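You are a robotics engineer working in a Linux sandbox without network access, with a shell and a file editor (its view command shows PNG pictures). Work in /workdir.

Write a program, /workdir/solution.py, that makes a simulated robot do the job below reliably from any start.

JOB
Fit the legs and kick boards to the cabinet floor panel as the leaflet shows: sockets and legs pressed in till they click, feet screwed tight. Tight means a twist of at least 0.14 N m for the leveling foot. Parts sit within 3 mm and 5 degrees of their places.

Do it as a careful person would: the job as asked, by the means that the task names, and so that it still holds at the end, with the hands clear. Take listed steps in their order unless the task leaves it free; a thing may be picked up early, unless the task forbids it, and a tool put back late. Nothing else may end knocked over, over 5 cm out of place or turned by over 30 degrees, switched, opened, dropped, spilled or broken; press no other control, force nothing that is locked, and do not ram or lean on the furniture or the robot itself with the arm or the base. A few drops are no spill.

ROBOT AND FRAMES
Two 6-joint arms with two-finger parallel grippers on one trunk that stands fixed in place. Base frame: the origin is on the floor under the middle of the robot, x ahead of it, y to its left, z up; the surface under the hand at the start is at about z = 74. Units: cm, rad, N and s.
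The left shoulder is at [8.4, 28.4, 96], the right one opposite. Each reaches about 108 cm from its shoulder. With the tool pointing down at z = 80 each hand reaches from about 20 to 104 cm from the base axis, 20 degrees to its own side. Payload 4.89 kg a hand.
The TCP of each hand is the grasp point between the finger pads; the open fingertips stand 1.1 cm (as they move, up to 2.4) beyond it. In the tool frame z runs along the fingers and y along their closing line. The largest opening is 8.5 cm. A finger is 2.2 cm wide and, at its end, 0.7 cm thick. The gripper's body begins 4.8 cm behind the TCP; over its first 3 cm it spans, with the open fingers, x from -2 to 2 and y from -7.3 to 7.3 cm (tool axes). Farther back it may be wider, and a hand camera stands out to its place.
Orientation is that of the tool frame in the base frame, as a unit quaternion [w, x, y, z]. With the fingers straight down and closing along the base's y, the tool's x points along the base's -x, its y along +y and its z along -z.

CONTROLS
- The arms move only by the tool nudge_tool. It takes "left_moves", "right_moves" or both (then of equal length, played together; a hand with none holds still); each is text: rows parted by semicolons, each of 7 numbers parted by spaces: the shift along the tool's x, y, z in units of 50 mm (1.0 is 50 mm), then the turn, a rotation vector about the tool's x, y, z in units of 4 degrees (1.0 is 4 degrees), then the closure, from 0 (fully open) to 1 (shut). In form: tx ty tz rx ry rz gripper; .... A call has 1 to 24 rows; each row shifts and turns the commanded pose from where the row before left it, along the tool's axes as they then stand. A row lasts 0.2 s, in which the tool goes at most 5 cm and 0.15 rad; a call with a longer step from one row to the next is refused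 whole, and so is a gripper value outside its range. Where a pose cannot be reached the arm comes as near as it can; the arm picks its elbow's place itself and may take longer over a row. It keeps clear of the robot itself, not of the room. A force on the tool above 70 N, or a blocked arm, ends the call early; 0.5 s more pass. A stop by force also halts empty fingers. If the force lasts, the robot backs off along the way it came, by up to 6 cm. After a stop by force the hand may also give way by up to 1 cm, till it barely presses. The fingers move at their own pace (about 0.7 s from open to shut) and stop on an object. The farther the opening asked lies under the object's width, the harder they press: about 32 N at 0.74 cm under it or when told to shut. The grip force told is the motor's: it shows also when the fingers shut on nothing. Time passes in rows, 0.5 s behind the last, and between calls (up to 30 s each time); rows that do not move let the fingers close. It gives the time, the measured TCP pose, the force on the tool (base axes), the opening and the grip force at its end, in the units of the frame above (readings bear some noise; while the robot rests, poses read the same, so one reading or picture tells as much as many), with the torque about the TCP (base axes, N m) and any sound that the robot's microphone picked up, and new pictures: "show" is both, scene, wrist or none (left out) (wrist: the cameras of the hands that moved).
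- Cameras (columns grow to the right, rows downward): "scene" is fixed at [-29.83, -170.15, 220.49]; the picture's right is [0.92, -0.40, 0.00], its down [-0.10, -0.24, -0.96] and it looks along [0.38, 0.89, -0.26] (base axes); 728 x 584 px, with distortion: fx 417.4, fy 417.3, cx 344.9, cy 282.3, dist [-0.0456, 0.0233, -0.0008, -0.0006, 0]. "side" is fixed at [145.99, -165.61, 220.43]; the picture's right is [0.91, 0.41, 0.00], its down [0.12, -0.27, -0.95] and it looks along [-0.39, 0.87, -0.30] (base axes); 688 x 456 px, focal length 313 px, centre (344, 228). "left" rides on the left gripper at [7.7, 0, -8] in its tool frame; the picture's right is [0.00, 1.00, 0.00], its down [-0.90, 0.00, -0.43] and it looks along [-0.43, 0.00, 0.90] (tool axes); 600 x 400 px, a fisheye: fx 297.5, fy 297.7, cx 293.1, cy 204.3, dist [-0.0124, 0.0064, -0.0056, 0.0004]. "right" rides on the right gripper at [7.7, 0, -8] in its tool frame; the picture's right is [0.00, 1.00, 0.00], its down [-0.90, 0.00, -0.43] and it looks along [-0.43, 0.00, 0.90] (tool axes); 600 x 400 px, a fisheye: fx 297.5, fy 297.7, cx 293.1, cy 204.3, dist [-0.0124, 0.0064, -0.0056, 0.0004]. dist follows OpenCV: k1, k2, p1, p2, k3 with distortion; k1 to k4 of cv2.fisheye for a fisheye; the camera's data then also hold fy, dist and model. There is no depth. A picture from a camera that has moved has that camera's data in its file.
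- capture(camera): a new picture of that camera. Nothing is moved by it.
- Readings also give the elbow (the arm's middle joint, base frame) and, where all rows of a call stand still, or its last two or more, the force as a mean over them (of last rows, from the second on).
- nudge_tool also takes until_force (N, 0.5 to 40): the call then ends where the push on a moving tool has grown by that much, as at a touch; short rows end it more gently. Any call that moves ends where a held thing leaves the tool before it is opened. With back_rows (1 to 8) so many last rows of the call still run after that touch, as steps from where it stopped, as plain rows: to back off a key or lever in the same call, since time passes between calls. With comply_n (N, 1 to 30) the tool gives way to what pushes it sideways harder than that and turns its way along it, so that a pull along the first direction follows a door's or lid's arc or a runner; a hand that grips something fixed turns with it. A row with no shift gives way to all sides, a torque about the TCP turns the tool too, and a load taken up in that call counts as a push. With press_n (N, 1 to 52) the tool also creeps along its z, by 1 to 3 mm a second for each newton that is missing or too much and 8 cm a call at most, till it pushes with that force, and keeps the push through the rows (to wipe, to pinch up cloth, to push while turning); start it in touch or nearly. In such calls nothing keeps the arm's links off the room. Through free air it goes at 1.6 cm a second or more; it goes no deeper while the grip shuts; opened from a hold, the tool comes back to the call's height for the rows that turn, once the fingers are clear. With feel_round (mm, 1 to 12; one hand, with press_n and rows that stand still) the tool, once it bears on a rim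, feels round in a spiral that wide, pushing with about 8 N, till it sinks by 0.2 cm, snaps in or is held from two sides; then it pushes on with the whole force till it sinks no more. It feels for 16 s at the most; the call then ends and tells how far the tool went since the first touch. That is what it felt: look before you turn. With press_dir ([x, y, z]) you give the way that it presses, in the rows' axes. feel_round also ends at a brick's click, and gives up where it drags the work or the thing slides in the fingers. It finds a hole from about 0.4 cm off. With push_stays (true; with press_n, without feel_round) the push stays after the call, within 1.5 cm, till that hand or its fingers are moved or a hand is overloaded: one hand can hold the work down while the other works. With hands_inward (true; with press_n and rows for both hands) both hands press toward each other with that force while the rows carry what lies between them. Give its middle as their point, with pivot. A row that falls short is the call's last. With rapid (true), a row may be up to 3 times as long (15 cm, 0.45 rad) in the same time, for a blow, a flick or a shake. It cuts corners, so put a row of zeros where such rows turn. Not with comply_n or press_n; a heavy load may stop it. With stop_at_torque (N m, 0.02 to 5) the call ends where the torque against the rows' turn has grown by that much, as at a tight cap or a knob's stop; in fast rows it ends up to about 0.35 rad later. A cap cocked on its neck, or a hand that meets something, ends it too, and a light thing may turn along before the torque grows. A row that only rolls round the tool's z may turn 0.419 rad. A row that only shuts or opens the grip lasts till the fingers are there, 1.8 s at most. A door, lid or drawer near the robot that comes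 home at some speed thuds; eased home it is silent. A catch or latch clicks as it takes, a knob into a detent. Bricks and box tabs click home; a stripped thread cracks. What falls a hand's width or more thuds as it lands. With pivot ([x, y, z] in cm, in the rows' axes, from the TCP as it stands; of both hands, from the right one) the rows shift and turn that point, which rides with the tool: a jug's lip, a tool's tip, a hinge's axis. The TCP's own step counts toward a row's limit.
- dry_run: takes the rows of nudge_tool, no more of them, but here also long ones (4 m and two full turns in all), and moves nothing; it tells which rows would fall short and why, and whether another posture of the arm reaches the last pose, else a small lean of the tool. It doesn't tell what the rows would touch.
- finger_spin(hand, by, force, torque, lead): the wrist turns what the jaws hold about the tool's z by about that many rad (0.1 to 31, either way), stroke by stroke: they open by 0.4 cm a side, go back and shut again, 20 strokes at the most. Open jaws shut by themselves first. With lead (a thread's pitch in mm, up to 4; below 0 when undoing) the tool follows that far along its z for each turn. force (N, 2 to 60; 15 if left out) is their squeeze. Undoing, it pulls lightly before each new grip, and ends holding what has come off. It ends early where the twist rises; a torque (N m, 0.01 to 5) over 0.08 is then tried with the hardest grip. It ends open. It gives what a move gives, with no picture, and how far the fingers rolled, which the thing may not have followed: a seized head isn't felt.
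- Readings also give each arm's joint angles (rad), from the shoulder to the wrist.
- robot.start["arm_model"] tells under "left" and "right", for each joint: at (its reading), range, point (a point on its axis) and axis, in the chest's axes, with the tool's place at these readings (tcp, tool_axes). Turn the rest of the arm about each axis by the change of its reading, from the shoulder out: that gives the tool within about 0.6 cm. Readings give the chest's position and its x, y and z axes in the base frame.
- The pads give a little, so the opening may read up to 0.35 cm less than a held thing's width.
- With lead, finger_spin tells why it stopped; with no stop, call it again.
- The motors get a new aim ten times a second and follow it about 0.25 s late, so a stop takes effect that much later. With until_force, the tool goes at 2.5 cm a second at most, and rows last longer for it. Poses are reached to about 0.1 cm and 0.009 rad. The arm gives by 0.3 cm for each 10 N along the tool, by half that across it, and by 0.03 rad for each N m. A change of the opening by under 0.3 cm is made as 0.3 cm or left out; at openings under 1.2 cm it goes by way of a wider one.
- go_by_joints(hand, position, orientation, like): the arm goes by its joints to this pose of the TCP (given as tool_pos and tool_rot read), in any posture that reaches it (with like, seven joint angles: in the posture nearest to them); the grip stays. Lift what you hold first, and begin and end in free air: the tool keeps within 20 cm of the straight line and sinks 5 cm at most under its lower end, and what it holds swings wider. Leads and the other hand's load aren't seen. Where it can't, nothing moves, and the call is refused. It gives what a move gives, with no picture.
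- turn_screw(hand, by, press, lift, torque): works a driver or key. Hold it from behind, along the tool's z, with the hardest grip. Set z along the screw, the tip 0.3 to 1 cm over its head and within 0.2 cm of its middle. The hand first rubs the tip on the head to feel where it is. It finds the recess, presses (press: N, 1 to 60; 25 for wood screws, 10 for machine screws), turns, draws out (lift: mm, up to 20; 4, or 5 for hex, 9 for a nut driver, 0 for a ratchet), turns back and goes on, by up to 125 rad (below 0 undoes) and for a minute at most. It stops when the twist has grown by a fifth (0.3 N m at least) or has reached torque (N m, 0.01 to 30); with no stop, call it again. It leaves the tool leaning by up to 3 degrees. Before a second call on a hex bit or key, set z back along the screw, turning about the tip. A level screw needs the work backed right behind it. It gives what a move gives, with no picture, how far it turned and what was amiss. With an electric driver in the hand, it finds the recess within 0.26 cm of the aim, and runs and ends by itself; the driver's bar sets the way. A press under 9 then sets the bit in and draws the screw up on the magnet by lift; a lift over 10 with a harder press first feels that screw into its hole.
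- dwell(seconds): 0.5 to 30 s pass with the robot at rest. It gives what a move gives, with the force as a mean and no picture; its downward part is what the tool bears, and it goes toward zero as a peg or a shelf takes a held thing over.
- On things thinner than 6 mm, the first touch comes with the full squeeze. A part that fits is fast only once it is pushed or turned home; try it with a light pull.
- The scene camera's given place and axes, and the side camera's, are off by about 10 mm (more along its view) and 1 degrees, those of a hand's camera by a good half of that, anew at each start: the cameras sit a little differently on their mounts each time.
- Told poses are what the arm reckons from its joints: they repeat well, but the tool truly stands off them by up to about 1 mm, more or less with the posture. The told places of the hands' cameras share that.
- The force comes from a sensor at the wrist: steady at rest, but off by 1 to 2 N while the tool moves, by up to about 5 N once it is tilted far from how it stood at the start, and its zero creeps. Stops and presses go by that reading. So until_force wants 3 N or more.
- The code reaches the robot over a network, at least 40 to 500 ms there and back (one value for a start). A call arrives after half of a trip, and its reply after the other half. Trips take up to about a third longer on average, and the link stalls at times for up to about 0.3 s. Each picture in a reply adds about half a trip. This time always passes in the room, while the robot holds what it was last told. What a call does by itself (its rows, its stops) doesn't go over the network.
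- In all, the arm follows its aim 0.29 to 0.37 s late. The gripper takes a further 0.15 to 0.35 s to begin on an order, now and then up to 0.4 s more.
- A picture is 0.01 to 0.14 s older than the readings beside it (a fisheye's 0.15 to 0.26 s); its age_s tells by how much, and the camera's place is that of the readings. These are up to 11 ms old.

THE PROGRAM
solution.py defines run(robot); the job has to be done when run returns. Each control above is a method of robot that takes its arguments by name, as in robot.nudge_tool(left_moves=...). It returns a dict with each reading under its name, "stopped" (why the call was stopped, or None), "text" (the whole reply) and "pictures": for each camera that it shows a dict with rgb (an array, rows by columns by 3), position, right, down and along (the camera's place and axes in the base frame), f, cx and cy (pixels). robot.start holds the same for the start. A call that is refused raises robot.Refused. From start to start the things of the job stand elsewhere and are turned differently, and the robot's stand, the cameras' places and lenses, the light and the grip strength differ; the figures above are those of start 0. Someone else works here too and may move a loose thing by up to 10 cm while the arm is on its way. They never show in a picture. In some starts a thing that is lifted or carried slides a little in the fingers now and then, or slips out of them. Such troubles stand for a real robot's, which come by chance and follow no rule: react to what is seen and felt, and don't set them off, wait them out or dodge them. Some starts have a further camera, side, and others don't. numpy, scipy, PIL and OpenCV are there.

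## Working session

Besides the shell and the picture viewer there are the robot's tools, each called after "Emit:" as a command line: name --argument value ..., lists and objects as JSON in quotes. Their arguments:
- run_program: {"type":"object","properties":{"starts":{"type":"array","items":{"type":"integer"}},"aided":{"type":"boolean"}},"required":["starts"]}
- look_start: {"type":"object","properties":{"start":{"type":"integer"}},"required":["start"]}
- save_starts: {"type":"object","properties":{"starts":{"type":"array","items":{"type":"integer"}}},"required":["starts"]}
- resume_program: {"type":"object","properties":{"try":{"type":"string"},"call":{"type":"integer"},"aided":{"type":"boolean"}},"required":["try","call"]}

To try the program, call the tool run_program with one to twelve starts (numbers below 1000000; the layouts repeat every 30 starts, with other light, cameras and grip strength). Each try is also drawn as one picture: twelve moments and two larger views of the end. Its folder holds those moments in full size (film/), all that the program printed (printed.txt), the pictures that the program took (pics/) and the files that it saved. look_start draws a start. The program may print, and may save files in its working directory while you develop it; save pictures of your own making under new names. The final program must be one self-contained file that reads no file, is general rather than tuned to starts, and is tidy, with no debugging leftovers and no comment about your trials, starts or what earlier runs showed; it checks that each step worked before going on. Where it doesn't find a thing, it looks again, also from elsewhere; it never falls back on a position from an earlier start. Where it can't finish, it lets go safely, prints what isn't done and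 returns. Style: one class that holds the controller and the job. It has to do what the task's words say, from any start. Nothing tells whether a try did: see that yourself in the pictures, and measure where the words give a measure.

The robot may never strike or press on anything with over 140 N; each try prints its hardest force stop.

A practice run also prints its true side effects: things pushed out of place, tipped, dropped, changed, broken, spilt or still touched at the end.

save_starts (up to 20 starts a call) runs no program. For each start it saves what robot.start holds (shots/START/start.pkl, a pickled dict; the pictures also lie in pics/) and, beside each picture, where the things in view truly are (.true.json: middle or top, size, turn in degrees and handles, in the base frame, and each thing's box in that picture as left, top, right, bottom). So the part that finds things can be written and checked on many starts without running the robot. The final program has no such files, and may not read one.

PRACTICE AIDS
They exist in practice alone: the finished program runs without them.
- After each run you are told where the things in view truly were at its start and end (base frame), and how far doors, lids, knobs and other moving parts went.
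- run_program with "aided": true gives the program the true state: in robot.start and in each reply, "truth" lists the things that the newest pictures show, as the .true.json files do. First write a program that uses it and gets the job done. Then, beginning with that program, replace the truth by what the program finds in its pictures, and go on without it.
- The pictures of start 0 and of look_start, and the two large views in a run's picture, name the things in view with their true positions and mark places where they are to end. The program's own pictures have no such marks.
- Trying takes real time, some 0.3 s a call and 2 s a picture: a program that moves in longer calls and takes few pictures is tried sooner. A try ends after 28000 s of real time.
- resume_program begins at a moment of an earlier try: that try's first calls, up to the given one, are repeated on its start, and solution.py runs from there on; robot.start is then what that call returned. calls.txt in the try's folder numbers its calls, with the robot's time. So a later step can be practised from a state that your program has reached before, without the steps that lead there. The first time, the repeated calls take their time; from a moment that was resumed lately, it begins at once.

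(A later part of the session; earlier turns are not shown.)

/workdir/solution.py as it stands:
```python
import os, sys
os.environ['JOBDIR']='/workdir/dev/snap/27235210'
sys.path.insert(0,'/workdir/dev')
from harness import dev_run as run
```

```bash
cd /workdir && sed -n 1,330p dev/job/g_job.py
```

```text
# ------------------------------------------------------------------------------------ job

# Zones that the hands keep out of, from the panel's middle: other furniture stands beside the table.
KEEP_OUT = [box((-17, 70), (52, 110), (TABLE, 90)), box((15, 70), (58, 110), (90, 170)),
            box((-17, 70), (80, 110), (90, 170))]
NOT_YET_SEEN = [box((-30, 70), (-80, 80), (TABLE, 88)), box((20, 70), (-35, 35), (TABLE, 115))]
TABLE_TOP = box((52, 150), (-90, 90), (TABLE - 9, TABLE))
PARKED = {hand: frame((50, 45 * side, 108)) @ DOWN for hand, side in SIDE.items()}
OTHER_HAND = {"left": "right", "right": "left"}

# Where to look, from the panel's middle (ahead, to the hand's side), and from where (yaw, slant).
PANEL_VIEWS = ((0, 4, 75, 28), (0, 0, 0, 8), (0, 12, -85, 33))
SUPPLY_VIEWS = ((-15, 22, -35, 8), (12, 24, 0, 13), (0, 42, 0, 13), (3, 42, 80, 28), (-15, 34, 50, 12))
SUPPLIES = {"right": (RACK, (SIDE_BOARD, FRONT_BOARD), (LEG, CONNECTOR)), "left": (TRAY, (SOCKET, FOOT))}

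# Sideways offsets that are tried in turn when a part lands on the rim of its place.
OFFSETS = [0 * X] * 2 + [radius * turn(Z, float(angle))[:3, 0] for radius, angles in (
    (0.08, (0, 180, 90, 270)), (0.12, (45, 225, 135, 315)), (0.18, range(0, 1080, 135))) for angle in angles]
# The foot's thread in cm a turn; the twists in N m that count as tight, and as the end of the thread.
PITCH, TIGHT, HARD_STOP = 0.4, 0.23, 0.45
MOST_TROUBLES, MOST_TRIES = 25, 7


def make_steps():
    """The leaflet's steps. Each place has its pose on the panel, the height above it at which the
    part begins to enter, the force to try that with, and the height at which the hand lets go."""
    def spot(shape, pose, entry, probe, release=0.0):
        return Record(shape=shape, pose=pose, entry=entry, probe=probe, release=release,
                      part=None, done=False, tries=0)

    return [[spot(SOCKET, shift(x, y, 1.6), 1.2, 12) for x, y, _ in HOLES],
            [spot(LEG, shift(x, y, 5.6), 2.0, 5) for x, y, _ in HOLES],
            [spot(FRONT_BOARD, shift(-12.3, 1.335, 5.0) @ turn(Z, -90.0), 5.97, 3)],
            [spot(SIDE_BOARD, shift(1.36, -13.3, 5.0), 4.06, 3)],
            [spot(CONNECTOR, shift(-12.3, -13.3, 5.0), 8.16, 4, 4.0)],
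            [spot(FOOT, shift(x, y, 9.9), 1.82, 5) for x, y, _ in HOLES]]


def supplier(shape):
    """The hand on whose side parts of this shape are laid out."""
    return "left" if shape is SOCKET or shape is FOOT else "right"


class Assembler:
    """Drives one hand at a time, with the other parked. A step that fails raises RuntimeError."""

    def __init__(self, robot):
        self.robot, self.readings, self.sounds = robot, robot.start, ""
        self.hand, self.held, self.opening = "left", None, 8.5
        self.aim = self.tool()
        self.cameras = {hand: Record(correction=np.eye(4), wood=np.array([220.0, 193, 137])) for hand in SIDE}
        self.room, self.surveyed = shift(82, -8, 0), False
        self.fixed, self.loose, self.snags = {}, [], []
        self.steps = make_steps()
        self.spots = sum(self.steps, [])

    # What is known of the room

    @property
    def panel(self):
        return self.fixed["panel"]

    def fixtures(self):
        return [thing for thing in self.fixed.values() if thing.shape is not LEAFLET]

    def fitted(self, but=None):
        return [Record(shape=spot.shape, pose=self.panel.pose @ spot.part)
                for spot in self.spots if spot.part is not None and spot is not but]

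    def solids(self, but=None):
        """The solids of all known things but one, for telling what hides what."""
        things = [*self.fixed.values(), *self.loose, *self.fitted(but)]
        return [solid for solid in solids_of([thing for thing in things if thing is not but])
                if solid.half.min() > 0.02]

    def scene(self, hand, but=None):
        """What a hand has to keep clear of: the ground, all other things, and grips that failed."""
        side = -SIDE[hand]
        things = [box((30, 58), sorted((37 * side, 66 * side)), (104, 150))]
        things += posed(KEEP_OUT + ([] if self.surveyed else NOT_YET_SEEN), self.room)
        solids = self.solids(but)
        flat = [solid.half[:2].min() > 10 and solid.pose[2, 2] > 0.9 for solid in solids]
        return Record(ground=[TABLE_TOP] + [solid for solid, low in zip(solids, flat) if low],
                      things=things + [solid for solid, low in zip(solids, flat) if not low], snags=self.snags)

    def missing(self, shape):
        """How many parts of a shape are still needed and not known."""
        return (sum(spot.shape is shape and spot.part is None for spot in self.spots)
                - sum(thing.shape is shape for thing in self.loose))

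    def forget(self, thing):
        self.loose = [other for other in self.loose if other is not thing]

    # Moving the hand

    def reading(self, name):
        return np.array(self.readings[f"{self.hand}_{name}"])

    def tool(self):
        return frame(self.reading("tool_pos"), Rotation.from_quat(np.roll(self.reading("tool_rot"), -1)).as_matrix())

    def bulk(self, but=None):
        """The opening, the scene and the load with which the hand moves now."""
        gap = self.held.width if self.held else self.opening
        return gap, self.scene(self.hand, but), load_balls(self.held) if self.held else NO_LOAD

    def listen(self):
        """Notes the last call's sounds. After a pop, the top part of each stack counts as loose."""
        heard = "".join(line for line in self.readings["text"].splitlines() if line.startswith("heard"))
        self.sounds += heard
        if "pop" in heard:
            for stack in zip(self.steps[-1], self.steps[1], self.steps[0]):
                next((spot for spot in stack if spot.part is not None), stack[0]).done = False

    def follow(self, poses, settle=2, **stops):
        """Leads the commanded pose through poses, one a row. Tells whether nothing stopped it."""
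        poses = [self.aim, *poses, *[poses[-1]] * settle]
        closure = 1 if self.held else np.clip(1 - self.opening / 8.5, 0, 1)
        steps = [difference(np.eye(4), inverse(before) @ after) for before, after in zip(poses, poses[1:])]
        rows = [" ".join(f"{number:.5f}" for number in (*step[:3] / 5, *np.degrees(step[3:]) / 4, closure))
                for step in steps]
        stopped = None
        while rows and not stopped:
            self.readings = self.robot.nudge_tool(**{f"{self.hand}_moves": ";".join(rows[:24])}, **stops)
            rows, stopped = rows[24:], self.readings["stopped"]
            self.listen()
        self.aim = self.tool() if stopped else poses[-1]
        if self.held and self.reading("finger_gap") < self.held.width - 0.7:
            name, self.held = self.held.shape.name, None
            raise RuntimeError(f"the {name} is not in the fingers")
        return not stopped

    def glide(self, pose, step=2.0, **stops):
        """A straight move that begins without load on the tool."""
        self.aim = self.tool()
        return self.follow(between(self.aim, pose, step), **stops)

    def feel(self, pose, step=0.5, force=5.0):
        """A straight move that ends at a touch. Tells how far short of the pose it ended."""
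        self.glide(pose, step, until_force=force)
        return apart(self.tool(), pose)[0]

    def sink(self, depth, force, step=0.1):
        """Lowers the tool by about depth, or till it bears down with the force."""
        return self.glide(pressing(raised(self.tool(), -depth), force), step, until_force=force)

    def set_opening(self, opening):
        self.held, self.opening = None, min(opening, 8.5)
        self.follow([self.aim], 0)

    def travel(self, pose, opening=None):
        """Goes to a pose by a clear route, feeling its way down among the parts."""
        self.aim = self.tool()
        gap, scene, load = self.bulk()
        opening = self.opening if opening is None or self.held else opening
        stretches = plan_route(self.hand, self.aim, pose, gap if self.held else max(gap, opening), scene, load)
        if stretches is None:
            raise RuntimeError("there is no clear route")
        up, across, down = stretches
        high = (down[:, 2, 3] > 88) | (len(down) == 1)
        arrived = len(up) == 1 and apart(self.aim, up[0])[0] < 0.1 or self.follow(up, 0)
        self.opening = opening
        arrived = arrived and self.follow([*across, across[-1], *down[high]])
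        if arrived and not high.all():
            arrived = self.feel(pose) < 0.5
        if not arrived or apart(self.tool(), pose)[0] > 1:
            raise RuntimeError("the hand was stopped on its way")

    def park(self):
        if apart(self.tool(), PARKED[self.hand])[0] > 1:
            self.travel(PARKED[self.hand])

    def use(self, hand):
        if hand != self.hand:
            self.park()
            self.hand = hand
            self.aim, self.opening = self.tool(), float(self.reading("finger_gap"))

    # Looking

    def view(self, picture, tool, gap):
        camera = self.cameras[self.hand]
        return make_view(picture, tool, gap, camera.correction, camera.wood)

    def look(self):
        picture = self.robot.capture(camera=self.hand)["pictures"][self.hand]
        return self.view(picture, self.tool(), float(self.reading("finger_gap")))

    def look_at(self, target, distance, azimuth, slant, lowest=94):
        """A list with a view of the target from about that direction; empty if there is none."""
        gap, scene, load = self.bulk()
        pose = plan_view(self.hand, np.array(target), distance, azimuth, slant, lowest,
                         gap if self.held else 8.5, scene, load)
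        if pose is None:
            return []
        self.travel(pose, 8.5)
        return [self.look()]

    def look_round(self, table, twist=0):
        side, views = SIDE[self.hand], []
        for entry in table:
            ahead, aside, yaw, slant = entry
            middle = self.panel.pose if entry in PANEL_VIEWS else self.room
            target = (*middle[:2, 3] + (ahead, side * aside), TABLE + 1)
            views += self.look_at(target, 31, 180 - side * (yaw + twist), slant + abs(twist) / 4)
        return views

    def find_panel(self):
        self.use("right")
        views = []
        for target, azimuth in (((80, -8), 180), ((80, 12), 220), ((76, -28), 150), ((88, -5), 240)):
            views += self.look_at((*target, TABLE), 42, azimuth, 18)
            found = search(PANEL, views, ((62, -35), (102, 25)))
            if found and found[0].score > 0.45:
                self.fixed["panel"], self.room = found[0], shift(*found[0].pose[:2, 3], 0)
                return
        raise RuntimeError("the floor panel is not found")

    def calibrate_camera(self):
        """Finds how the hand's camera sits on its mount; gives the views that this took."""
        camera, views = self.cameras[self.hand], []
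        for twist in (0, 30, -30):
            views += self.look_round(PANEL_VIEWS, twist)
            fit = calibrate(views, self.panel.pose) or (twist and calibrate(views[-3:], self.panel.pose))
            if fit:
                camera.correction, self.panel.pose = fit
                camera.wood = wood_colour([self.view(*view.shot) for view in views], self.panel.pose)
                return [self.view(*view.shot) for view in views]
        raise RuntimeError(f"the {self.hand} camera does not find the panel's holes")

    def supply_area(self, hand, wide=False):
        """The low and high corner of the hand's side of the table; if wide, with the panel's place."""
        corners = self.room[:2, 3] + np.array([(-32, -22 if wide else 8), (32, 62 + 6 * wide)]) * (1, SIDE[hand])
        return corners.min(0), corners.max(0)

    def find_fixed(self, shape, views, area):
        found = search(shape, views, area)
        if found and found[0].score > 0.2:
            self.fixed[shape.name] = found[0]
        if shape.name not in self.fixed:
            raise RuntimeError(f"the {shape.name} is not found")

    def find_parts(self, shapes, views, area):
        """Adds to the loose parts those of these shapes that are missing and show in the views."""
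        counts = {shape.name: self.missing(shape) for shape in shapes}
        found = []
        for shape in shapes:
            if counts[shape.name]:
                others = self.solids() + solids_of(distinct(found, counts, 0.52))
                found += search(shape, views, area, self.fixtures(), others, counts[shape.name])
        for thing in distinct(found, counts, 0.3):
            thing.inspected = False
            if thing.shape is LEG:
                thing.pose = bore_up(thing.pose, views, self.solids())
            self.loose.append(thing)

    def inspect(self, thing):
        """Looks closely at a loose part from two sides; forgets it if it is not there."""
        shape, pose, others = thing.shape, thing.pose, self.solids(thing)
        lying = 25 < lean(pose[:3, 2]) < 155 and shape.size < 6
        azimuths = heading(pose[:3, 2]) + np.array([0, 180]) if lying else (120, 240)
        views = sum((self.look_at(pose[:3, 3], 14 + shape.size, azimuth, 38, 88) for azimuth in azimuths), [])
        found = search(shape, views, (pose[:2, 3] - 3.5, pose[:2, 3] + 3.5), self.fixtures(), others)
        kept = settle(shape, pose, views, self.fixtures(), others)
        best = max([Record(pose=kept, score=agreement(shape, kept, views, others)), *found], key=lambda fit: fit.score)
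        thing.pose, thing.score, thing.inspected = best.pose, best.score, True
        if shape is LEG:
            thing.pose = bore_up(thing.pose, views, others)
        if thing.score < 0.45 and outline_fit(shape, thing.pose, views, others) < 0.65:
            self.forget(thing)

    def survey(self, views, twist, wide=False):
        """Finds anew the holder on the hand's side and the parts that belong there."""
        holder, *groups = SUPPLIES[self.hand]
        views = views + self.look_round(SUPPLY_VIEWS, twist)
        area, middle = self.supply_area(self.hand), self.room[:2, 3]
        self.find_fixed(holder, views, (area[0] + 11 - 8 * wide, area[1] - 11 + 8 * wide))
        if "leaflet" not in self.fixed:
            self.find_fixed(LEAFLET, views, (middle + (18, -25), middle + (45, 25)))
        self.loose = [thing for thing in self.loose if supplier(thing.shape) != self.hand]
        for group in groups:
            self.find_parts(group, views, self.supply_area(self.hand, wide))

    def confirm_parts(self):
        for thing in list(self.loose):
            if thing.score < 0.5 and not thing.inspected:
                self.use("left" if thing.pose[1, 3] > self.panel.pose[1, 3] else "right")
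                self.inspect(thing)

    def find_missing(self, twist):
        """Looks from more directions, at last also across the table, while parts are missing."""
        self.confirm_parts()
        for more, across in ((50, False), (-50, False), (0, True)):
            for side, (_, *groups) in SUPPLIES.items():
                if any(self.missing(shape) for shape in sum(groups, ())):
                    self.use(OTHER_HAND[side] if across else side)
                    views = self.look_round(PANEL_VIEWS + SUPPLY_VIEWS, twist + more)
                    for group in groups:
                        self.find_parts(group, views, self.supply_area(self.hand, wide=True))
                    self.confirm_parts()

    def find_things(self, twist):
        self.find_panel()
        for hand in ("right", "left"):
            self.use(hand)
            self.survey(self.calibrate_camera(), twist)
        self.surveyed = True
        self.find_missing(twist)

    def look_again(self, shape, twist):
        """Surveys the panel and a shape's side of the table, where things are not as they were."""
        self.use(supplier(shape))
        views = self.look_round(PANEL_VIEWS, twist)
        self.sight_panel(views, wide=True)
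        self.survey(views, twist, wide=True)
        self.find_missing(twist)

    def assembly(self):
        """The panel with what is fitted to it, as one shape."""
        parts = [(PANEL, np.eye(4))] + [(spot.shape, spot.part) for spot in self.spots if spot.done]
        whole = Record(**vars(PANEL))
        whole.solids = [solid for shape, pose in parts for solid in posed(shape.solids, pose)]
        order = np.random.default_rng(0).permutation(sum(len(shape.points) for shape, _ in parts))
        whole.points = np.concatenate([place(pose, shape.points) for shape, pose in parts])[order]
        whole.along, whole.normal = (np.concatenate([getattr(shape, name) @ pose[:3, :3].T for shape, pose in parts])[order]
                                     for name in ("along", "normal"))
        return whole
```

```bash
cd /workdir && sed -n '331,$p' dev/job/g_job.py
```

```text
    def held_solids(self):
        return posed(self.held.shape.solids, self.tool() @ self.held.pose) if self.held else []

    def sight_panel(self, views, wide=False):
        """Brings the panel's pose up to date; tells whether it was seen."""
        whole, others = self.assembly(), solids_of(self.loose) + self.held_solids()
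        starts = [self.panel.pose]
        if wide:
            middle = self.panel.pose[:2, 3]
            starts += [thing.pose for thing in search(PANEL, views, (middle - 12, middle + 12))[:2]
                       if apart(thing.pose, self.panel.pose)[1] < 60]
        poses = [hunt(whole, start, views, [0.3, 0.3, 0.1, 0.15, 0.15, 1.2], others) for start in starts]
        score, pose = max(((outline_fit(whole, pose, views, others), pose) for pose in poses), key=lambda fit: fit[0])
        if score > 0.45:
            self.panel.pose = pose
        return score > 0.45

    def relocate_panel(self):
        """Looks for the panel from several sides, in case it was moved."""
        if not any(self.sight_panel(self.look_round(PANEL_VIEWS, twist), wide=True) for twist in (0, 35, -35)):
            raise RuntimeError("the floor panel is not found again")

    def sight_held(self, view):
        """Measures how the part lies in the fingers; tells whether it was seen there."""
        held, tool, fits = self.held, self.tool(), []
        for slide, tilt, doubt in ((0.3, 4.0, 0), (0.8, 12.0, 0.03)):
            pose = hunt(held.shape, tool @ held.pose, [view], [slide, 0.08, slide, 1.0, tilt, 0.6], axes=tool[:3, :3])
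            fits.append(Record(pose=pose, score=outline_fit(held.shape, pose, [view]) - doubt))
        best = max(fits, key=lambda fit: fit.score)
        if best.score > 0.35:
            held.pose = inverse(tool) @ best.pose
        return best.score > 0.35

    def sight_part(self, spot, views):
        """Measures a part at its place; tells its height above the seat, or None if it is not there."""
        shape, others = spot.shape, self.solids(spot)
        goal = self.panel.pose @ spot.pose
        poses = [refine(shape, raised(goal, height), views, [0.15, 0.15, 0.4, 1.5, 1.5, 1], others)
                 for height in np.arange(0, spot.entry, 0.6)]
        score, pose = max(((agreement(shape, pose, views, others), pose) for pose in poses), key=lambda fit: fit[0])
        spot.part = inverse(self.panel.pose) @ pose if score > 0.4 else None
        return (pose - goal)[2, 3] if score > 0.4 else None

    # Taking and leaving parts

    def best_plan(self, things, target, limit=25.0):
        best = None
        for margin in (2.0, 1.0):
            for hand, thing in product((self.hand, OTHER_HAND[self.hand]), things):
                extra = (hand != self.hand) * 0.6 + (2 - margin)
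                now = self.tool() if hand == self.hand else PARKED[hand]
                plan = plan_transfer(hand, now, thing, target, self.scene(hand, thing), margin, limit - extra)
                if plan:
                    best, limit = plan, plan.cost + extra
            if limit < 5:
                break
        return best

    def choose(self, spot):
        """The best way to bring a loose part to the spot, or else to a better position for that."""
        shape, goal = spot.shape, raised(self.panel.pose @ spot.pose, spot.release)
        things = sorted((thing for thing in self.loose if thing.shape is shape), key=lambda thing: lean(thing.pose[:3, 2]))
        direct = self.best_plan(things, Record(poses=goal[None], costs=np.zeros(1), final=True,
                                               rise=spot.entry - spot.release + 2.5))
        if direct and direct.cost < 9:
            return direct
        poses = resting_places(shape, self.fixtures(), self.scene(self.hand))
        if not len(poses):
            return direct
        onward = np.min([(least_costs(hand, shape, poses) + least_costs(hand, shape, goal[None])
                          + shape.grips.unhandy).min(1) for hand in SIDE], 0)
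        target = Record(poses=poses, costs=np.minimum(onward, 12) + 4, final=False, rise=LIFT)
        return self.best_plan(things, target, direct.cost if direct else 35.0) or direct

    def take(self, plan):
        """Grips a part after a last look. Tells whether it did; if not, the plan is out of date."""
        thing, shape = plan.thing, plan.thing.shape
        self.use(plan.hand)
        self.travel(plan.pick @ shift(0, 0, -STAND_OFF), plan.opening)
        views, others = [self.look()], self.solids(thing)
        pose = hunt(shape, thing.pose, views, [0.4, 0.4, 0.08, 1.5, 1.5, 4], others)
        if outline_fit(shape, pose, views, others) < 0.42:
            raise RuntimeError(f"the {shape.name} is not where it was")
        if shape is LEG and not thing.inspected:
            pose = bore_up(pose, views, others)
        grip, (distance, degrees) = inverse(thing.pose) @ plan.pick, apart(thing.pose, pose)
        thing.pose = pose
        if distance > 0.6 or degrees > 8:
            return False
        tool = pose @ grip
        self.snags.append(tool)
        self.glide(tool @ shift(0, 0, 1 - STAND_OFF))
        if self.feel(tool) > 0.3:
            raise RuntimeError(f"the fingers met something beside the {shape.name}")
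        self.forget(thing)
        self.held = Record(shape=shape, pose=inverse(self.tool()) @ pose, width=plan.width, opening=plan.opening,
                           origin=pose, entered=False)
        self.follow([self.aim], 1)
        if self.reading("finger_gap") > plan.width + 0.5:
            self.set_opening(plan.opening)
            raise RuntimeError(f"the {shape.name} is gripped askew")
        self.snags.pop()
        return True

    def let_go(self):
        self.aim = self.tool()
        self.set_opening(self.held.opening if self.held else self.opening)
        self.glide(self.tool() @ shift(0, 0, -STAND_OFF), 1.0)

    def put_down(self, goal):
        """Sets the held part down in a resting pose."""
        held = self.held
        self.travel(raised(goal, 3) @ inverse(held.pose))
        self.sight_held(self.look())
        self.glide(raised(goal, 1.5) @ inverse(held.pose))
        self.feel(raised(goal, -0.3) @ inverse(held.pose), 0.15, 3.0)
        self.loose.append(Record(shape=held.shape, pose=goal, score=1.0, inspected=lean(goal[:3, 2]) < 5))
        self.let_go()

    def put_aside(self):
        """Sets the held part down at the handiest free place, or else where it came from."""
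        held = self.held
        self.glide(raised(self.tool(), 2))
        self.relocate_panel()
        goals = resting_places(held.shape, self.fixtures(), self.scene(self.hand))
        goals = (goals[:, None] @ held.shape.twins).reshape(-1, 4, 4)
        tools = goals @ inverse(held.pose)
        costs = (handling_costs(self.hand, tools, held.width, held.opening, LIFT, self.scene(self.hand))
                 + roll_costs(self.hand, self.tool()[None], tools)[0])
        self.put_down(goals[costs.argmin()] if np.isfinite(costs).any() else held.origin)

    def fetch(self, spot):
        """Ends with a part for the spot in the hand; gives the pose in which it is to go there."""
        for _ in range(12):
            if not any(thing.shape is spot.shape for thing in self.loose):
                raise RuntimeError(f"no {spot.shape.name} is found")
            plan = self.choose(spot)
            if plan is None:
                raise RuntimeError(f"no {spot.shape.name} can be gripped where it lies")
            if not plan.thing.inspected and (lean(plan.thing.pose[:3, 2]) > 40 or spot.shape is CONNECTOR):
                self.use(plan.hand)
                self.inspect(plan.thing)
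            elif self.take(plan):
                self.glide(raised(self.tool(), LIFT), 0.6)
                if plan.final:
                    return raised(plan.goal, -spot.release)
                self.put_down(plan.goal)
        raise RuntimeError(f"the {spot.shape.name} cannot be taken")

    # Fitting parts

    def hover(self, spot, goal):
        """Holds the part beside its place, where the camera shows both; gives that view."""
        tool = goal @ inverse(self.held.pose)
        away = -goal[:3, 1] if spot.shape.size > 6 else -unit(tool[:3, 0] * (1, 1, 0))
        poses = np.array([moved(tool, aside * away + (spot.entry + height) * Z)
                          for aside in (4.5, 3, -4.5, 0) for height in (2.5, 4.5)])
        free = (leeway(self.hand, poses, *self.bulk()) > [1, 1, 0.03]).all(-1)
        self.travel(poses[free.argmax() if free.any() else -2])
        return self.look()

    def aim_by_sight(self, spot, goal):
        """Measures the held part and the panel; gives the pose that the part has to reach."""
        on_panel = inverse(self.panel.pose) @ goal
        view = self.hover(spot, goal)
        if not self.sight_held(view):
            raise RuntimeError(f"the {spot.shape.name} lies badly in the fingers")
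        if not self.sight_panel([view]):
            self.relocate_panel()
            view = self.hover(spot, self.panel.pose @ on_panel)
            self.sight_held(view)
            self.sight_panel([view])
        goal = self.panel.pose @ on_panel
        if spot.shape is CONNECTOR:
            goal = moved(goal, self.boards_offset(view, goal))
        return nearest_twin(spot.shape, goal, self.tool() @ self.held.pose)

    def boards_offset(self, view, corner):
        """How far the boards' ends, which have some play, lie from the corner given."""
        offset = np.zeros(3)
        for spot in self.spots:
            if spot.shape.size > 6:
                pose = refine(spot.shape, self.panel.pose @ spot.pose, [view], [0.1, 0.1, 0.02, 0.3, 0.05, 0.4],
                              self.solids(spot) + self.held_solids(), (3, 2, 1.5, 1.2))
                offset -= pose[:3, 1] * place(inverse(pose), corner[None, :3, 3] + 4 * Z)[0, 1]
        return offset

    def height_above(self, goal):
        return (self.tool() @ self.held.pose - goal)[2, 3]

    def line_up(self, goal):
        """Brings the held part's lower end to where it is in goal; tells whether it was there already.

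        The part's tilt is left alone: turning the wrist to and fro would stir up its backlash.
        """
        shape, pose = self.held.shape, self.tool() @ self.held.pose
        wanted = goal[:3, 3] + Z * (shape.points[:, 2].min() if shape.size < 6 else 0)
        tip = place(pose @ inverse(goal), wanted[None])[0]
        yaw = 0.0 if shape.round else np.degrees(difference(pose, goal)[5])
        if np.linalg.norm((wanted - tip) * (1, 1, 0.3)) < 0.035 and abs(yaw) < 0.12:
            return True
        self.glide(frame(wanted) @ turn(Z, yaw) @ frame(-tip) @ self.tool(), 1.0)
        return False

    def enter(self, spot, goal):
        """Tries gently to lower the held part past the rim of its place; tells whether it went."""
        if self.height_above(goal) > spot.entry + 1.8:
            self.glide(raised(goal, spot.entry + 1.8) @ inverse(self.held.pose))
            self.line_up(raised(goal, spot.entry + 1.0))
        for _ in range(3):
            if self.line_up(raised(goal, spot.entry + 0.4)):
                break
        for _ in range(2):
            self.sink(self.height_above(goal) - spot.entry + 0.55, spot.probe, 0.08)
            if self.height_above(goal) < spot.entry - 0.35:
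                return True
        self.glide(raised(self.tool(), spot.entry + 1.0 - self.height_above(goal)))
        return False

    def insert(self, spot, goal):
        """Leads the held part into its place till it touches; gives the pose of its seat."""
        self.sounds = ""
        for number, offset in enumerate(OFFSETS):
            if number == 6:
                on_panel = inverse(self.panel.pose) @ goal
                self.relocate_panel()
                goal = self.panel.pose @ on_panel
            if number < 2 or number % 4 == 2:
                goal = self.aim_by_sight(spot, goal)
            if self.enter(spot, moved(goal, offset)):
                spot.part, self.held.entered = spot.pose, True
                return moved(goal, offset)
        raise RuntimeError(f"the {spot.shape.name} does not enter its place")

    def press(self, forces, floor):
        """Bears down ever harder till there is a click, or the tool has sunk to the floor's height."""
        for force in forces:
            if "snap" in self.sounds or self.tool()[2, 3] < floor:
                break
            self.sink(self.tool()[2, 3] - floor, force)
        return "snap" in self.sounds

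    def push_home(self, spot):
        """Pushes a part that stands in its place right down with the fingertips."""
        shape = spot.shape
        gap = 3.0 if shape is SOCKET else 0.0
        middle = shape.rings[:, 0].mean() if shape.size > 6 else 0
        top = self.panel.pose @ spot.pose @ shift(middle, 0, shape.points[:, 2].max())
        tilts = np.arange(-40.0, 41, 10)[:, None]
        tools = (top @ LEG.twins @ turn(Y, tilts) @ DOWN
                 @ shift(np.sign(tilts) * (0.1 if gap else 1.0), 0, -fingertip(gap))).reshape(-1, 4, 4)
        height = spot.part[2, 3] - spot.pose[2, 3] + 2
        costs = handling_costs(self.hand, raised(tools, 0.4), gap, gap, height, self.scene(self.hand, spot))
        if not np.isfinite(costs).any():
            raise RuntimeError(f"the fingertips do not reach the {shape.name}")
        tool = tools[(costs + roll_costs(self.hand, self.tool()[None], tools)[0]).argmin()]
        self.travel(raised(tool, height + 1))
        self.set_opening(gap)
        self.sounds = ""
        self.feel(raised(tool, -0.3), 0.3, 8.0)
        clicked = self.press((25, 35, 45) if shape.round else (12, 20), tool[2, 3] - 0.3)
        self.glide(raised(self.tool(), 5))
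        return clicked

    def arc(self, spot, axis, step):
        """Poses so many degrees apart on a clockwise turn about an axis, as far as the arm can go."""
        angles = np.arange(1, 330 // abs(step)) * step
        poses = axis @ turn(Z, -angles) @ inverse(axis) @ self.aim
        if self.held:
            poses = raised(poses, -PITCH * angles / 360)
        free = (leeway(self.hand, poses, *self.bulk(spot)[:2]) > [0.1, 0.1, 0.04]).all(-1)
        return poses[:np.argmin([*free, False])]

    def twist(self, axis):
        """The torque with which the hand turns the foot about its axis, with the sensor's zero in it."""
        lever = (self.tool() - axis)[:3, 3] / 100
        return self.reading("wrist_torque")[2] + np.cross(lever, self.reading("contact_force"))[2]

    def tighten(self, spot, axis, zero):
        """Turns the foot on in small steps; tells whether it came up hard against the leg."""
        for pose in self.arc(spot, axis, 2.0)[:16]:
            self.follow([pose])
            if self.twist(axis) - zero > HARD_STOP:
                return True
        return False

    def stroke(self, spot, axis, near_the_end):
        """Turns the foot till it stops or the arm can go no farther. Tells how far it sank."""
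        step, torque = (4.0, 0.12) if near_the_end else (7.5, 0.3)
        start, zero, poses = self.tool(), self.twist(axis), self.arc(spot, axis, step)
        most = PITCH * len(poses) * step / 360
        while len(poses) and not self.follow(raised(poses, -0.12), stop_at_torque=torque):
            poses = [] if self.tighten(spot, axis, zero) else self.arc(spot, axis, step)
        return min((start - self.tool())[2, 3], most)

    def screw_in(self, spot, seat):
        """Turns the held foot in, stroke by stroke; tells whether it ends right down and tight."""
        held, height, self.aim = self.held, self.height_above(seat), self.tool()
        axis, seated = frame((self.aim @ held.pose)[:3, 3]), self.aim[2, 3] - height
        for _ in range(40):
            height -= self.stroke(spot, axis, height < 0.6)
            loaded = self.twist(axis)
            self.set_opening(held.width + 1.2)
            tight = loaded - self.twist(axis) > TIGHT
            self.follow([raised(self.aim, seated + height - self.aim[2, 3])], 0)
            back = self.arc(spot, axis, -7.5)
            if tight or not len(back):
                break
            self.follow(back)
            self.held = held
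            self.follow([self.aim], 1)
        self.let_go()
        return tight and height < 0.35

    def secure(self, spot, seat):
        """Brings a part that has entered its place right home; tells whether that was felt or heard."""
        shape = spot.shape
        if shape is FOOT:
            self.sink(0.6, 4)
            return self.screw_in(spot, seat)
        if shape.round:
            home = self.press((28, 36, 44), self.tool()[2, 3] - self.height_above(seat) - 0.3)
        else:
            for step in (0.25, 0.1, 0.1):
                if self.height_above(seat) > spot.release + 0.05:
                    self.sink(self.height_above(seat) - spot.release - (step > 0.2) * 0.6, 5, step)
            home = self.height_above(seat) < 0.2
        self.let_go()
        return home

    def mend(self, spot):
        """Looks at a part whose state is not known, and pushes or screws it home if it is there."""
        target = (self.panel.pose @ spot.pose)[:3, 3] + 2 * Z
        views = self.look_at(target, 17 + spot.shape.size, 180, 35, 90)
        self.sight_panel(views)
        if self.sight_part(spot, views) is None:
            raise RuntimeError(f"the {spot.shape.name} is not at its place")
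        seat = self.panel.pose @ spot.pose
        if spot.shape is FOOT:
            foot = Record(shape=FOOT, pose=self.panel.pose @ spot.part, inspected=True)
            part, spot.part = spot.part, None
            plan = self.best_plan([foot], Record(poses=seat[None], costs=np.zeros(1), final=True, rise=2))
            taken = plan and self.take(plan)
            spot.part = part
            return taken and self.screw_in(spot, seat)
        clicked = self.push_home(spot)
        height = self.sight_part(spot, self.look_at(target, 17 + spot.shape.size, 180, 35, 90))
        return height is not None and (clicked or height < 0.2)

    def fit(self, spot):
        spot.tries += 1
        home = False
        if spot.part is None:
            if spot.tries > 1:
                self.look_again(spot.shape, (0, 35, -35)[(spot.tries + 1) % 3])
            home = self.secure(spot, self.insert(spot, self.fetch(spot)))
        if not (home or self.mend(spot)):
            raise RuntimeError(f"the {spot.shape.name} is not home")
        spot.part, spot.done = spot.pose, True

    # The whole job

    def next_spot(self):
        """The open place of the earliest unfinished step that lies farthest from its hand's arm."""
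        def distance(spot):
            return np.linalg.norm((self.panel.pose @ spot.pose)[:3, 3] - PAN_AXIS * (1, SIDE[supplier(spot.shape)], 1))

        for step in self.steps:
            if not all(spot.done for spot in step):
                return max((spot for spot in step if not spot.done), key=distance)
        return None

    def free_the_hand(self):
        """After trouble: leaves what is held in a safe place and draws the hand back."""
        if self.held and not self.held.entered:
            self.put_aside()
        elif self.held or self.tool()[2, 3] < 88:
            self.let_go()

    def work(self, troubles):
        if troubles:
            self.free_the_hand()
        if not self.surveyed:
            self.find_things((0, 35, -35)[troubles % 3])
        while spot := self.next_spot():
            self.fit(spot)
        self.park()

    def do_job(self):
        for troubles in range(MOST_TROUBLES):
            try:
                return self.work(troubles)
            except (RuntimeError, self.robot.Refused) as trouble:
                print(f"Trouble: {trouble}.")
            if any(spot.tries >= MOST_TRIES and not spot.done for spot in self.spots):
                break
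        for tidy_up in (self.free_the_hand, self.park):
            with suppress(RuntimeError, self.robot.Refused):
                tidy_up()
        print("Not done:", ", ".join(spot.shape.name for spot in self.spots if not spot.done) or "parking the hand")


def run(robot):
    Assembler(robot).do_job()
```

```bash
cd /workdir && cat dev/harness.py dev/hooks.py dev/build.py; ls dev runs
```

```text
"""dev harness: runs the job pieces with logging. Everything is recorded for offline replay."""
import os
os.environ['OMP_NUM_THREADS']='1'; os.environ['OPENBLAS_NUM_THREADS']='1'
import glob, pickle, sys, time, traceback, gzip
_src=os.environ.get('JOBDIR','/workdir/dev/job')
for _f in sorted(glob.glob(_src+'/[a-z]_*.py')): exec(compile(open(_f).read(),os.path.basename(_f),'exec'))
cv2.setNumThreads(1)
np.set_printoptions(precision=2,suppress=True,linewidth=200)
SHAPES={k.name:k for k in (PANEL,TRAY,RACK,LEAFLET,SOCKET,LEG,FOOT,FRONT_BOARD,SIDE_BOARD,CONNECTOR)}
class Proxy:
    def __init__(s,robot): s.r=robot; s.start=robot.start; s.Refused=robot.Refused; s.n=0; s.f=open('calls.pkl','wb'); s.truth={}; pickle.dump(('start',{},{k:v for k,v in robot.start.items() if k!='pictures'}),s.f)
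    def __getattr__(s,name):
        def call(**kw):
            r=getattr(s.r,name)(**kw); s.n+=1; pickle.dump((name,kw,r),s.f); s.f.flush()
            if r.get('truth'): s.seen=r['truth']
            return r
        return call
class Replay:
    class Refused(Exception): pass
    def __init__(s,d):
        s.f=open(d+'/calls.pkl','rb'); s.start=pickle.load(s.f)[2]; s.n=0; s.seen=[]
    def __getattr__(s,name):
        def call(**kw):
            try: n,k,r=pickle.load(s.f)
            except EOFError: raise SystemExit('end of record')
            s.n+=1
            if n!=name: raise SystemExit(f'diverged at {s.n}: {name} vs {n}')
            if r.get('truth'): s.seen=r['truth']
            return r
        return call
def pstr(p): return f'{p[:3,3]} tilt {lean(p[:3,2]):.1f} az {heading(p[:3,2] if lean(p[:3,2])>8 else p[:3,0]):.1f}'
class Pk(pickle.Pickler):
    def persistent_id(s,o): return o.name if type(o) is Record and getattr(o,'name',None) in SHAPES and o is SHAPES[o.name] else None
class Upk(pickle.Unpickler):
    def persistent_load(s,n): return SHAPES[n]
def load_state(path,robot=None):
    a=Assembler.__new__(Assembler); a.__dict__.update(Upk(open(path,'rb')).load()); a.robot=robot; return a
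exec(open('/workdir/dev/hooks.py').read())
# logging subclass
LOG=open('log.txt','w',buffering=1) if os.path.basename(os.getcwd()).count('_start') else sys.stdout
def log(a,*w): print(f'[{a.robot.n:4d} {a.readings["clock"]:6.1f} {time.process_time():5.0f}]',*w,file=LOG)
def overlay(view,items,name,others=()):
    if LOG is sys.stdout: return
    im=cv2.resize((255*(view.shot[0]['rgb']/255.)**.7).astype('uint8'),None,fx=1.5,fy=1.5,interpolation=cv2.INTER_CUBIC)
    for k,(shape,pose) in enumerate(items):
        p=outline(view,shape,pose,others)[0]
        for u in (project(view,p)+.5)*1.5-.5: cv2.circle(im,(int(u[0]*16),int(u[1]*16)),14,[(255,0,0),(0,255,0),(0,255,255),(255,0,255)][k%4],-1,cv2.LINE_AA,4)
    os.makedirs('ov',exist_ok=True); cv2.imwrite(f'ov/{name}.jpg',im[::-1,::-1,::-1])
_agreement=agreement; _outline_fit=outline_fit; SCORES=[]
def outline_fit(*a,**k):
    r=_outline_fit(*a,**k); SCORES.append(r); return r
def agreement(*a,**k):
    r=_agreement(*a,**k); SCORES[-1]=r; return r
def near_truth(a,shape,pose):
    key={'panel':'panel','front board':'front','side board':'side','connector':'connector','leg':'cabinet leg','socket':'socket','foot':'foot'}.get(shape.name)
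    T=[t for t in a.robot.__dict__.get('seen',[]) if key and key in t['name']]
    if not T: return ''
    c=place(pose,np.array([{'front board':[0,2.62,0],'side board':[0,2.62,0],'connector':[.6,.6,0]}.get(shape.name,[0,0,0.])]))[0]
    t=min(T,key=lambda t:np.linalg.norm(c-t['centre'])); return f"| truth d {c-t['centre']} yaw {t['yaw']} tilt {t['tilt']}"
class Dev(Assembler):
    verbose=0
    def state(s,tag=''): log(s,tag,s.hand[0],'p',s.tool()[:3,3],'F',s.reading('contact_force'),'T',s.reading('wrist_torque'),'gap',s.reading('finger_gap'),(s.readings['stopped'] or '').replace('the force on the tool changed by as much as was asked','force').replace('the commanded pose now lies on the row','')[8:70])
    def follow(s,poses,settle=2,**stops):
        before=s.sounds
        try: r=super().follow(poses,settle,**stops)
        except RuntimeError: s.state('  LOST'); raise
        if s.sounds!=before: log(s,'  sound',s.sounds[len(before):])
        if (getattr(s,'verbose',0) or not r) and not getattr(s,'quiet',0): s.state('  row'+(' STOP' if not r else '')+f' err {np.array(apart(s.tool(),poses[-1]))}')
        return r
    def look(s): s.lastview=super().look(); return s.lastview
    def find_panel(s): super().find_panel(); log(s,'panel',pstr(s.panel.pose),round(s.panel.score,2),near_truth(s,PANEL,s.panel.pose))
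    def calibrate_camera(s):
        r=super().calibrate_camera(); c=s.cameras[s.hand]; d=difference(np.eye(4),c.correction); log(s,'cal',s.hand,len(r),d[:3],np.degrees(d[3:]),c.wood,pstr(s.panel.pose)); return r
    def survey(s,*a,**k):
        super().survey(*a,**k); log(s,'survey',s.hand,' '.join(f'{n}:{t.score:.2f}' for n,t in s.fixed.items()))
        for t in s.loose:
            if (t.shape.name in('socket','foot'))==(s.hand=='left'): log(s,'     ',t.shape.name,pstr(t.pose),round(t.score,2))
    def inspect(s,t):
        p=t.pose; super().inspect(t); log(s,'inspect',t.shape.name,pstr(t.pose),round(t.score,2),'moved',np.array(apart(p,t.pose)),near_truth(s,t.shape,t.pose)); overlay(s.lastview,[(t.shape,t.pose)],f'{s.robot.n:04d}_inspect')
    def choose(s,spot):
        t=time.process_time(); p=super().choose(spot)
        if p:
            g=inverse(p.thing.pose)@p.pick
            log(s,'plan',p.hand,p.thing.shape.name,pstr(p.thing.pose),f'cost {p.cost:.1f} final {p.final} open {p.opening:.1f} lean {lean(-p.pick[:3,2]):.0f}->{lean(-(p.goal@g)[:3,2]):.0f} cam {place(g,CAMERA[None])[0]} tcp {g[:3,3]} goal {p.goal[:3,3]} ({time.process_time()-t:.1f}s)')
        return p
    def take(s,plan):
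        p=plan.thing.pose; n=len(SCORES); s.lastview=None
        try: r=super().take(plan); return r
        finally:
            if s.lastview: log(s,'take',pstr(plan.thing.pose),'moved',np.array(apart(p,plan.thing.pose)),'score',np.array(SCORES[n:]),'gap',s.reading('finger_gap'),s.reading('grasp_force'),'F',s.reading('contact_force'),near_truth(s,plan.thing.shape,plan.thing.pose)); overlay(s.lastview,[(plan.thing.shape,plan.thing.pose)],f'{s.robot.n:04d}_take')
    def sight_held(s,view):
        p=s.held.pose
        try: return super().sight_held(view)
        finally: d=difference(p,s.held.pose); log(s,'  held d',d[:3],np.degrees(d[3:]),f'score {SCORES[-2]:.2f} {SCORES[-1]:.2f}',near_truth(s,s.held.shape,s.tool()@s.held.pose))
    def sight_panel(s,views,wide=False):
        p=s.panel.pose; r=super().sight_panel(views,wide); d=difference(p,s.panel.pose); log(s,'  panel d',d[:3],np.degrees(d[3:]),f'score {SCORES[-1]:.2f}',near_truth(s,PANEL,s.panel.pose))
        if views: overlay(views[-1],[(s.assembly(),s.panel.pose)]+([(s.held.shape,s.tool()@s.held.pose)] if s.held else []),f'{s.robot.n:04d}_aim')
        return r
    def sight_part(s,spot,views):
        n=len(SCORES); r=super().sight_part(spot,views); log(s,'  part',spot.shape.name,r,np.array(SCORES[n:]),'' if r is None else pstr(inverse(spot.pose)@spot.part)); return r
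    def boards_offset(s,*a): r=super().boards_offset(*a); log(s,'  boards offset',r); return r
    def enter(s,spot,goal):
        s.verbose=0; r=super().enter(spot,goal); log(s,'enter',r,f'{s.height_above(goal)-spot.entry:.2f}','lined',s.lined); return r
    def secure(s,spot,seat): s.seat=seat; r=super().secure(spot,seat); log(s,'secure',r); return r
    def aim_by_sight(s,*a): s.verbose=0; return super().aim_by_sight(*a)
    def screw_in(s,*a): r=super().screw_in(*a); log(s,'screwed',r); return r
    def tighten(s,spot,axis,zero):
        s.verbose=0; tw=[s.twist(axis)-zero]; f=s.follow
        def g(*a,**k): r=f(*a,**k); tw.append(s.twist(axis)-zero); return r
        s.follow=g
        try: r=super().tighten(spot,axis,zero)
        finally: del s.follow
        log(s,'  tighten',r,np.array(tw)); return r
    def stroke(s,spot,axis,near):
        s.verbose=0; r=super().stroke(spot,axis,near); s.state(f'  stroke {near} sank {r:.2f}'); return r
    def find_parts(s,*a):
        n=len(s.loose); super().find_parts(*a)
        if s.surveyed:
            for t in s.loose[n:]: log(s,'   found',t.shape.name,pstr(t.pose),round(t.score,2))
    def find_missing(s,*a):
        super().find_missing(*a); log(s,'missing',{k.name:s.missing(k) for k in (SOCKET,LEG,FOOT,FRONT_BOARD,SIDE_BOARD,CONNECTOR) if s.missing(k)})
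    def push_home(s,*a): s.verbose=1; return super().push_home(*a)
    def let_go(s):
        if s.held and s.held.entered: log(s,f'  release at {s.height_above(s.seat):.2f}')
        s.verbose=0; super().let_go()
    def save(s,name):
        if LOG is not sys.stdout: Pk(open(f'st_{s.robot.n:04d}_{name}.pkl','wb')).dump({k:v for k,v in s.__dict__.items() if k not in('robot','lastview')})
    def fit(s,spot):
        log(s,'=====',spot.shape.name,spot.pose[:2,3]); s.verbose=0; s.save(spot.shape.name.replace(' ',''))
        super().fit(spot)
    def work(s,n):
        if n>=int(os.environ.get('MAXT',6)): raise KeyboardInterrupt('too many troubles')
        try: super().work(n)
        except (RuntimeError,s.robot.Refused) as e: log(s,'TROUBLE',e); s.verbose=0; raise
    def line_up(s,goal):
        v=s.verbose; s.verbose=0; r=super().line_up(goal); s.verbose=v
        d=difference(goal,s.tool()@s.held.pose); s.lined=f'{d[:3]} {np.degrees(d[3:])}'
        return r
    def sink(s,depth,force,step=.1):
        v=s.verbose; s.verbose=0; s.quiet=1; r=super().sink(depth,force,step); s.verbose=v; s.quiet=0
        s.state(f'  sink {depth:.2f} {force} '+('free' if r else 'stop')); return r
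def dev_run(robot):
    a=Dev(Proxy(robot))
    try: a.do_job(); log(a,'DONE',[s.done for s in a.spots].count(True))
    except BaseException: log(a,traceback.format_exc()); print(traceback.format_exc()[-600:])
import sys,glob,shutil,os,time
if sys.argv[1:]==['dev']:
    d='/workdir/dev/snap/'+time.strftime('%d%H%M%S'); shutil.copytree('/workdir/dev/job',d)
    open('/workdir/solution.py','w').write(f"import os, sys\nos.environ['JOBDIR']={d!r}\nsys.path.insert(0,'/workdir/dev')\nfrom harness import dev_run as run\n")
else:
    open('/workdir/solution.py','w').write(''.join(open(f).read() for f in sorted(glob.glob('/workdir/dev/job/[a-z]_*.py'))))
dev:
__pycache__
all.sh
base.py
build.py
cal
cal0.py
cal0_right.npy
ds.py
harness.py
hooks.py
job
keep
kin.py
m1.py
m2.py
m3.py
mo.py
mont.py
snap
summ.py
summ2.py
t1.py
t10.py
t11.py
t12.py
t13.py
t14.py
t15.py
t16.py
t17.py
t18.py
t19.py
t2.py
t20.py
t3.py
t4.py
t5.py
t6.py
t7.py
t8.py
t9.py
t_kin.py
vis.py

runs:
003_start0
004_start0
005_start0
006_start0
007_start0
008_start22
009_start22
010_start12
010_start13
011_start1
011_start10
011_start11
011_start15
011_start17
011_start18
011_start2
011_start3
011_start5
011_start6
011_start7
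011_start9
012_start0
012_start22
013_start4
014_start0
014_start22
015_start31
015_start39
015_start41
015_start43
016_start33
016_start35
016_start37
016_start42
016_start45
016_start48
016_start56
016_start58
```

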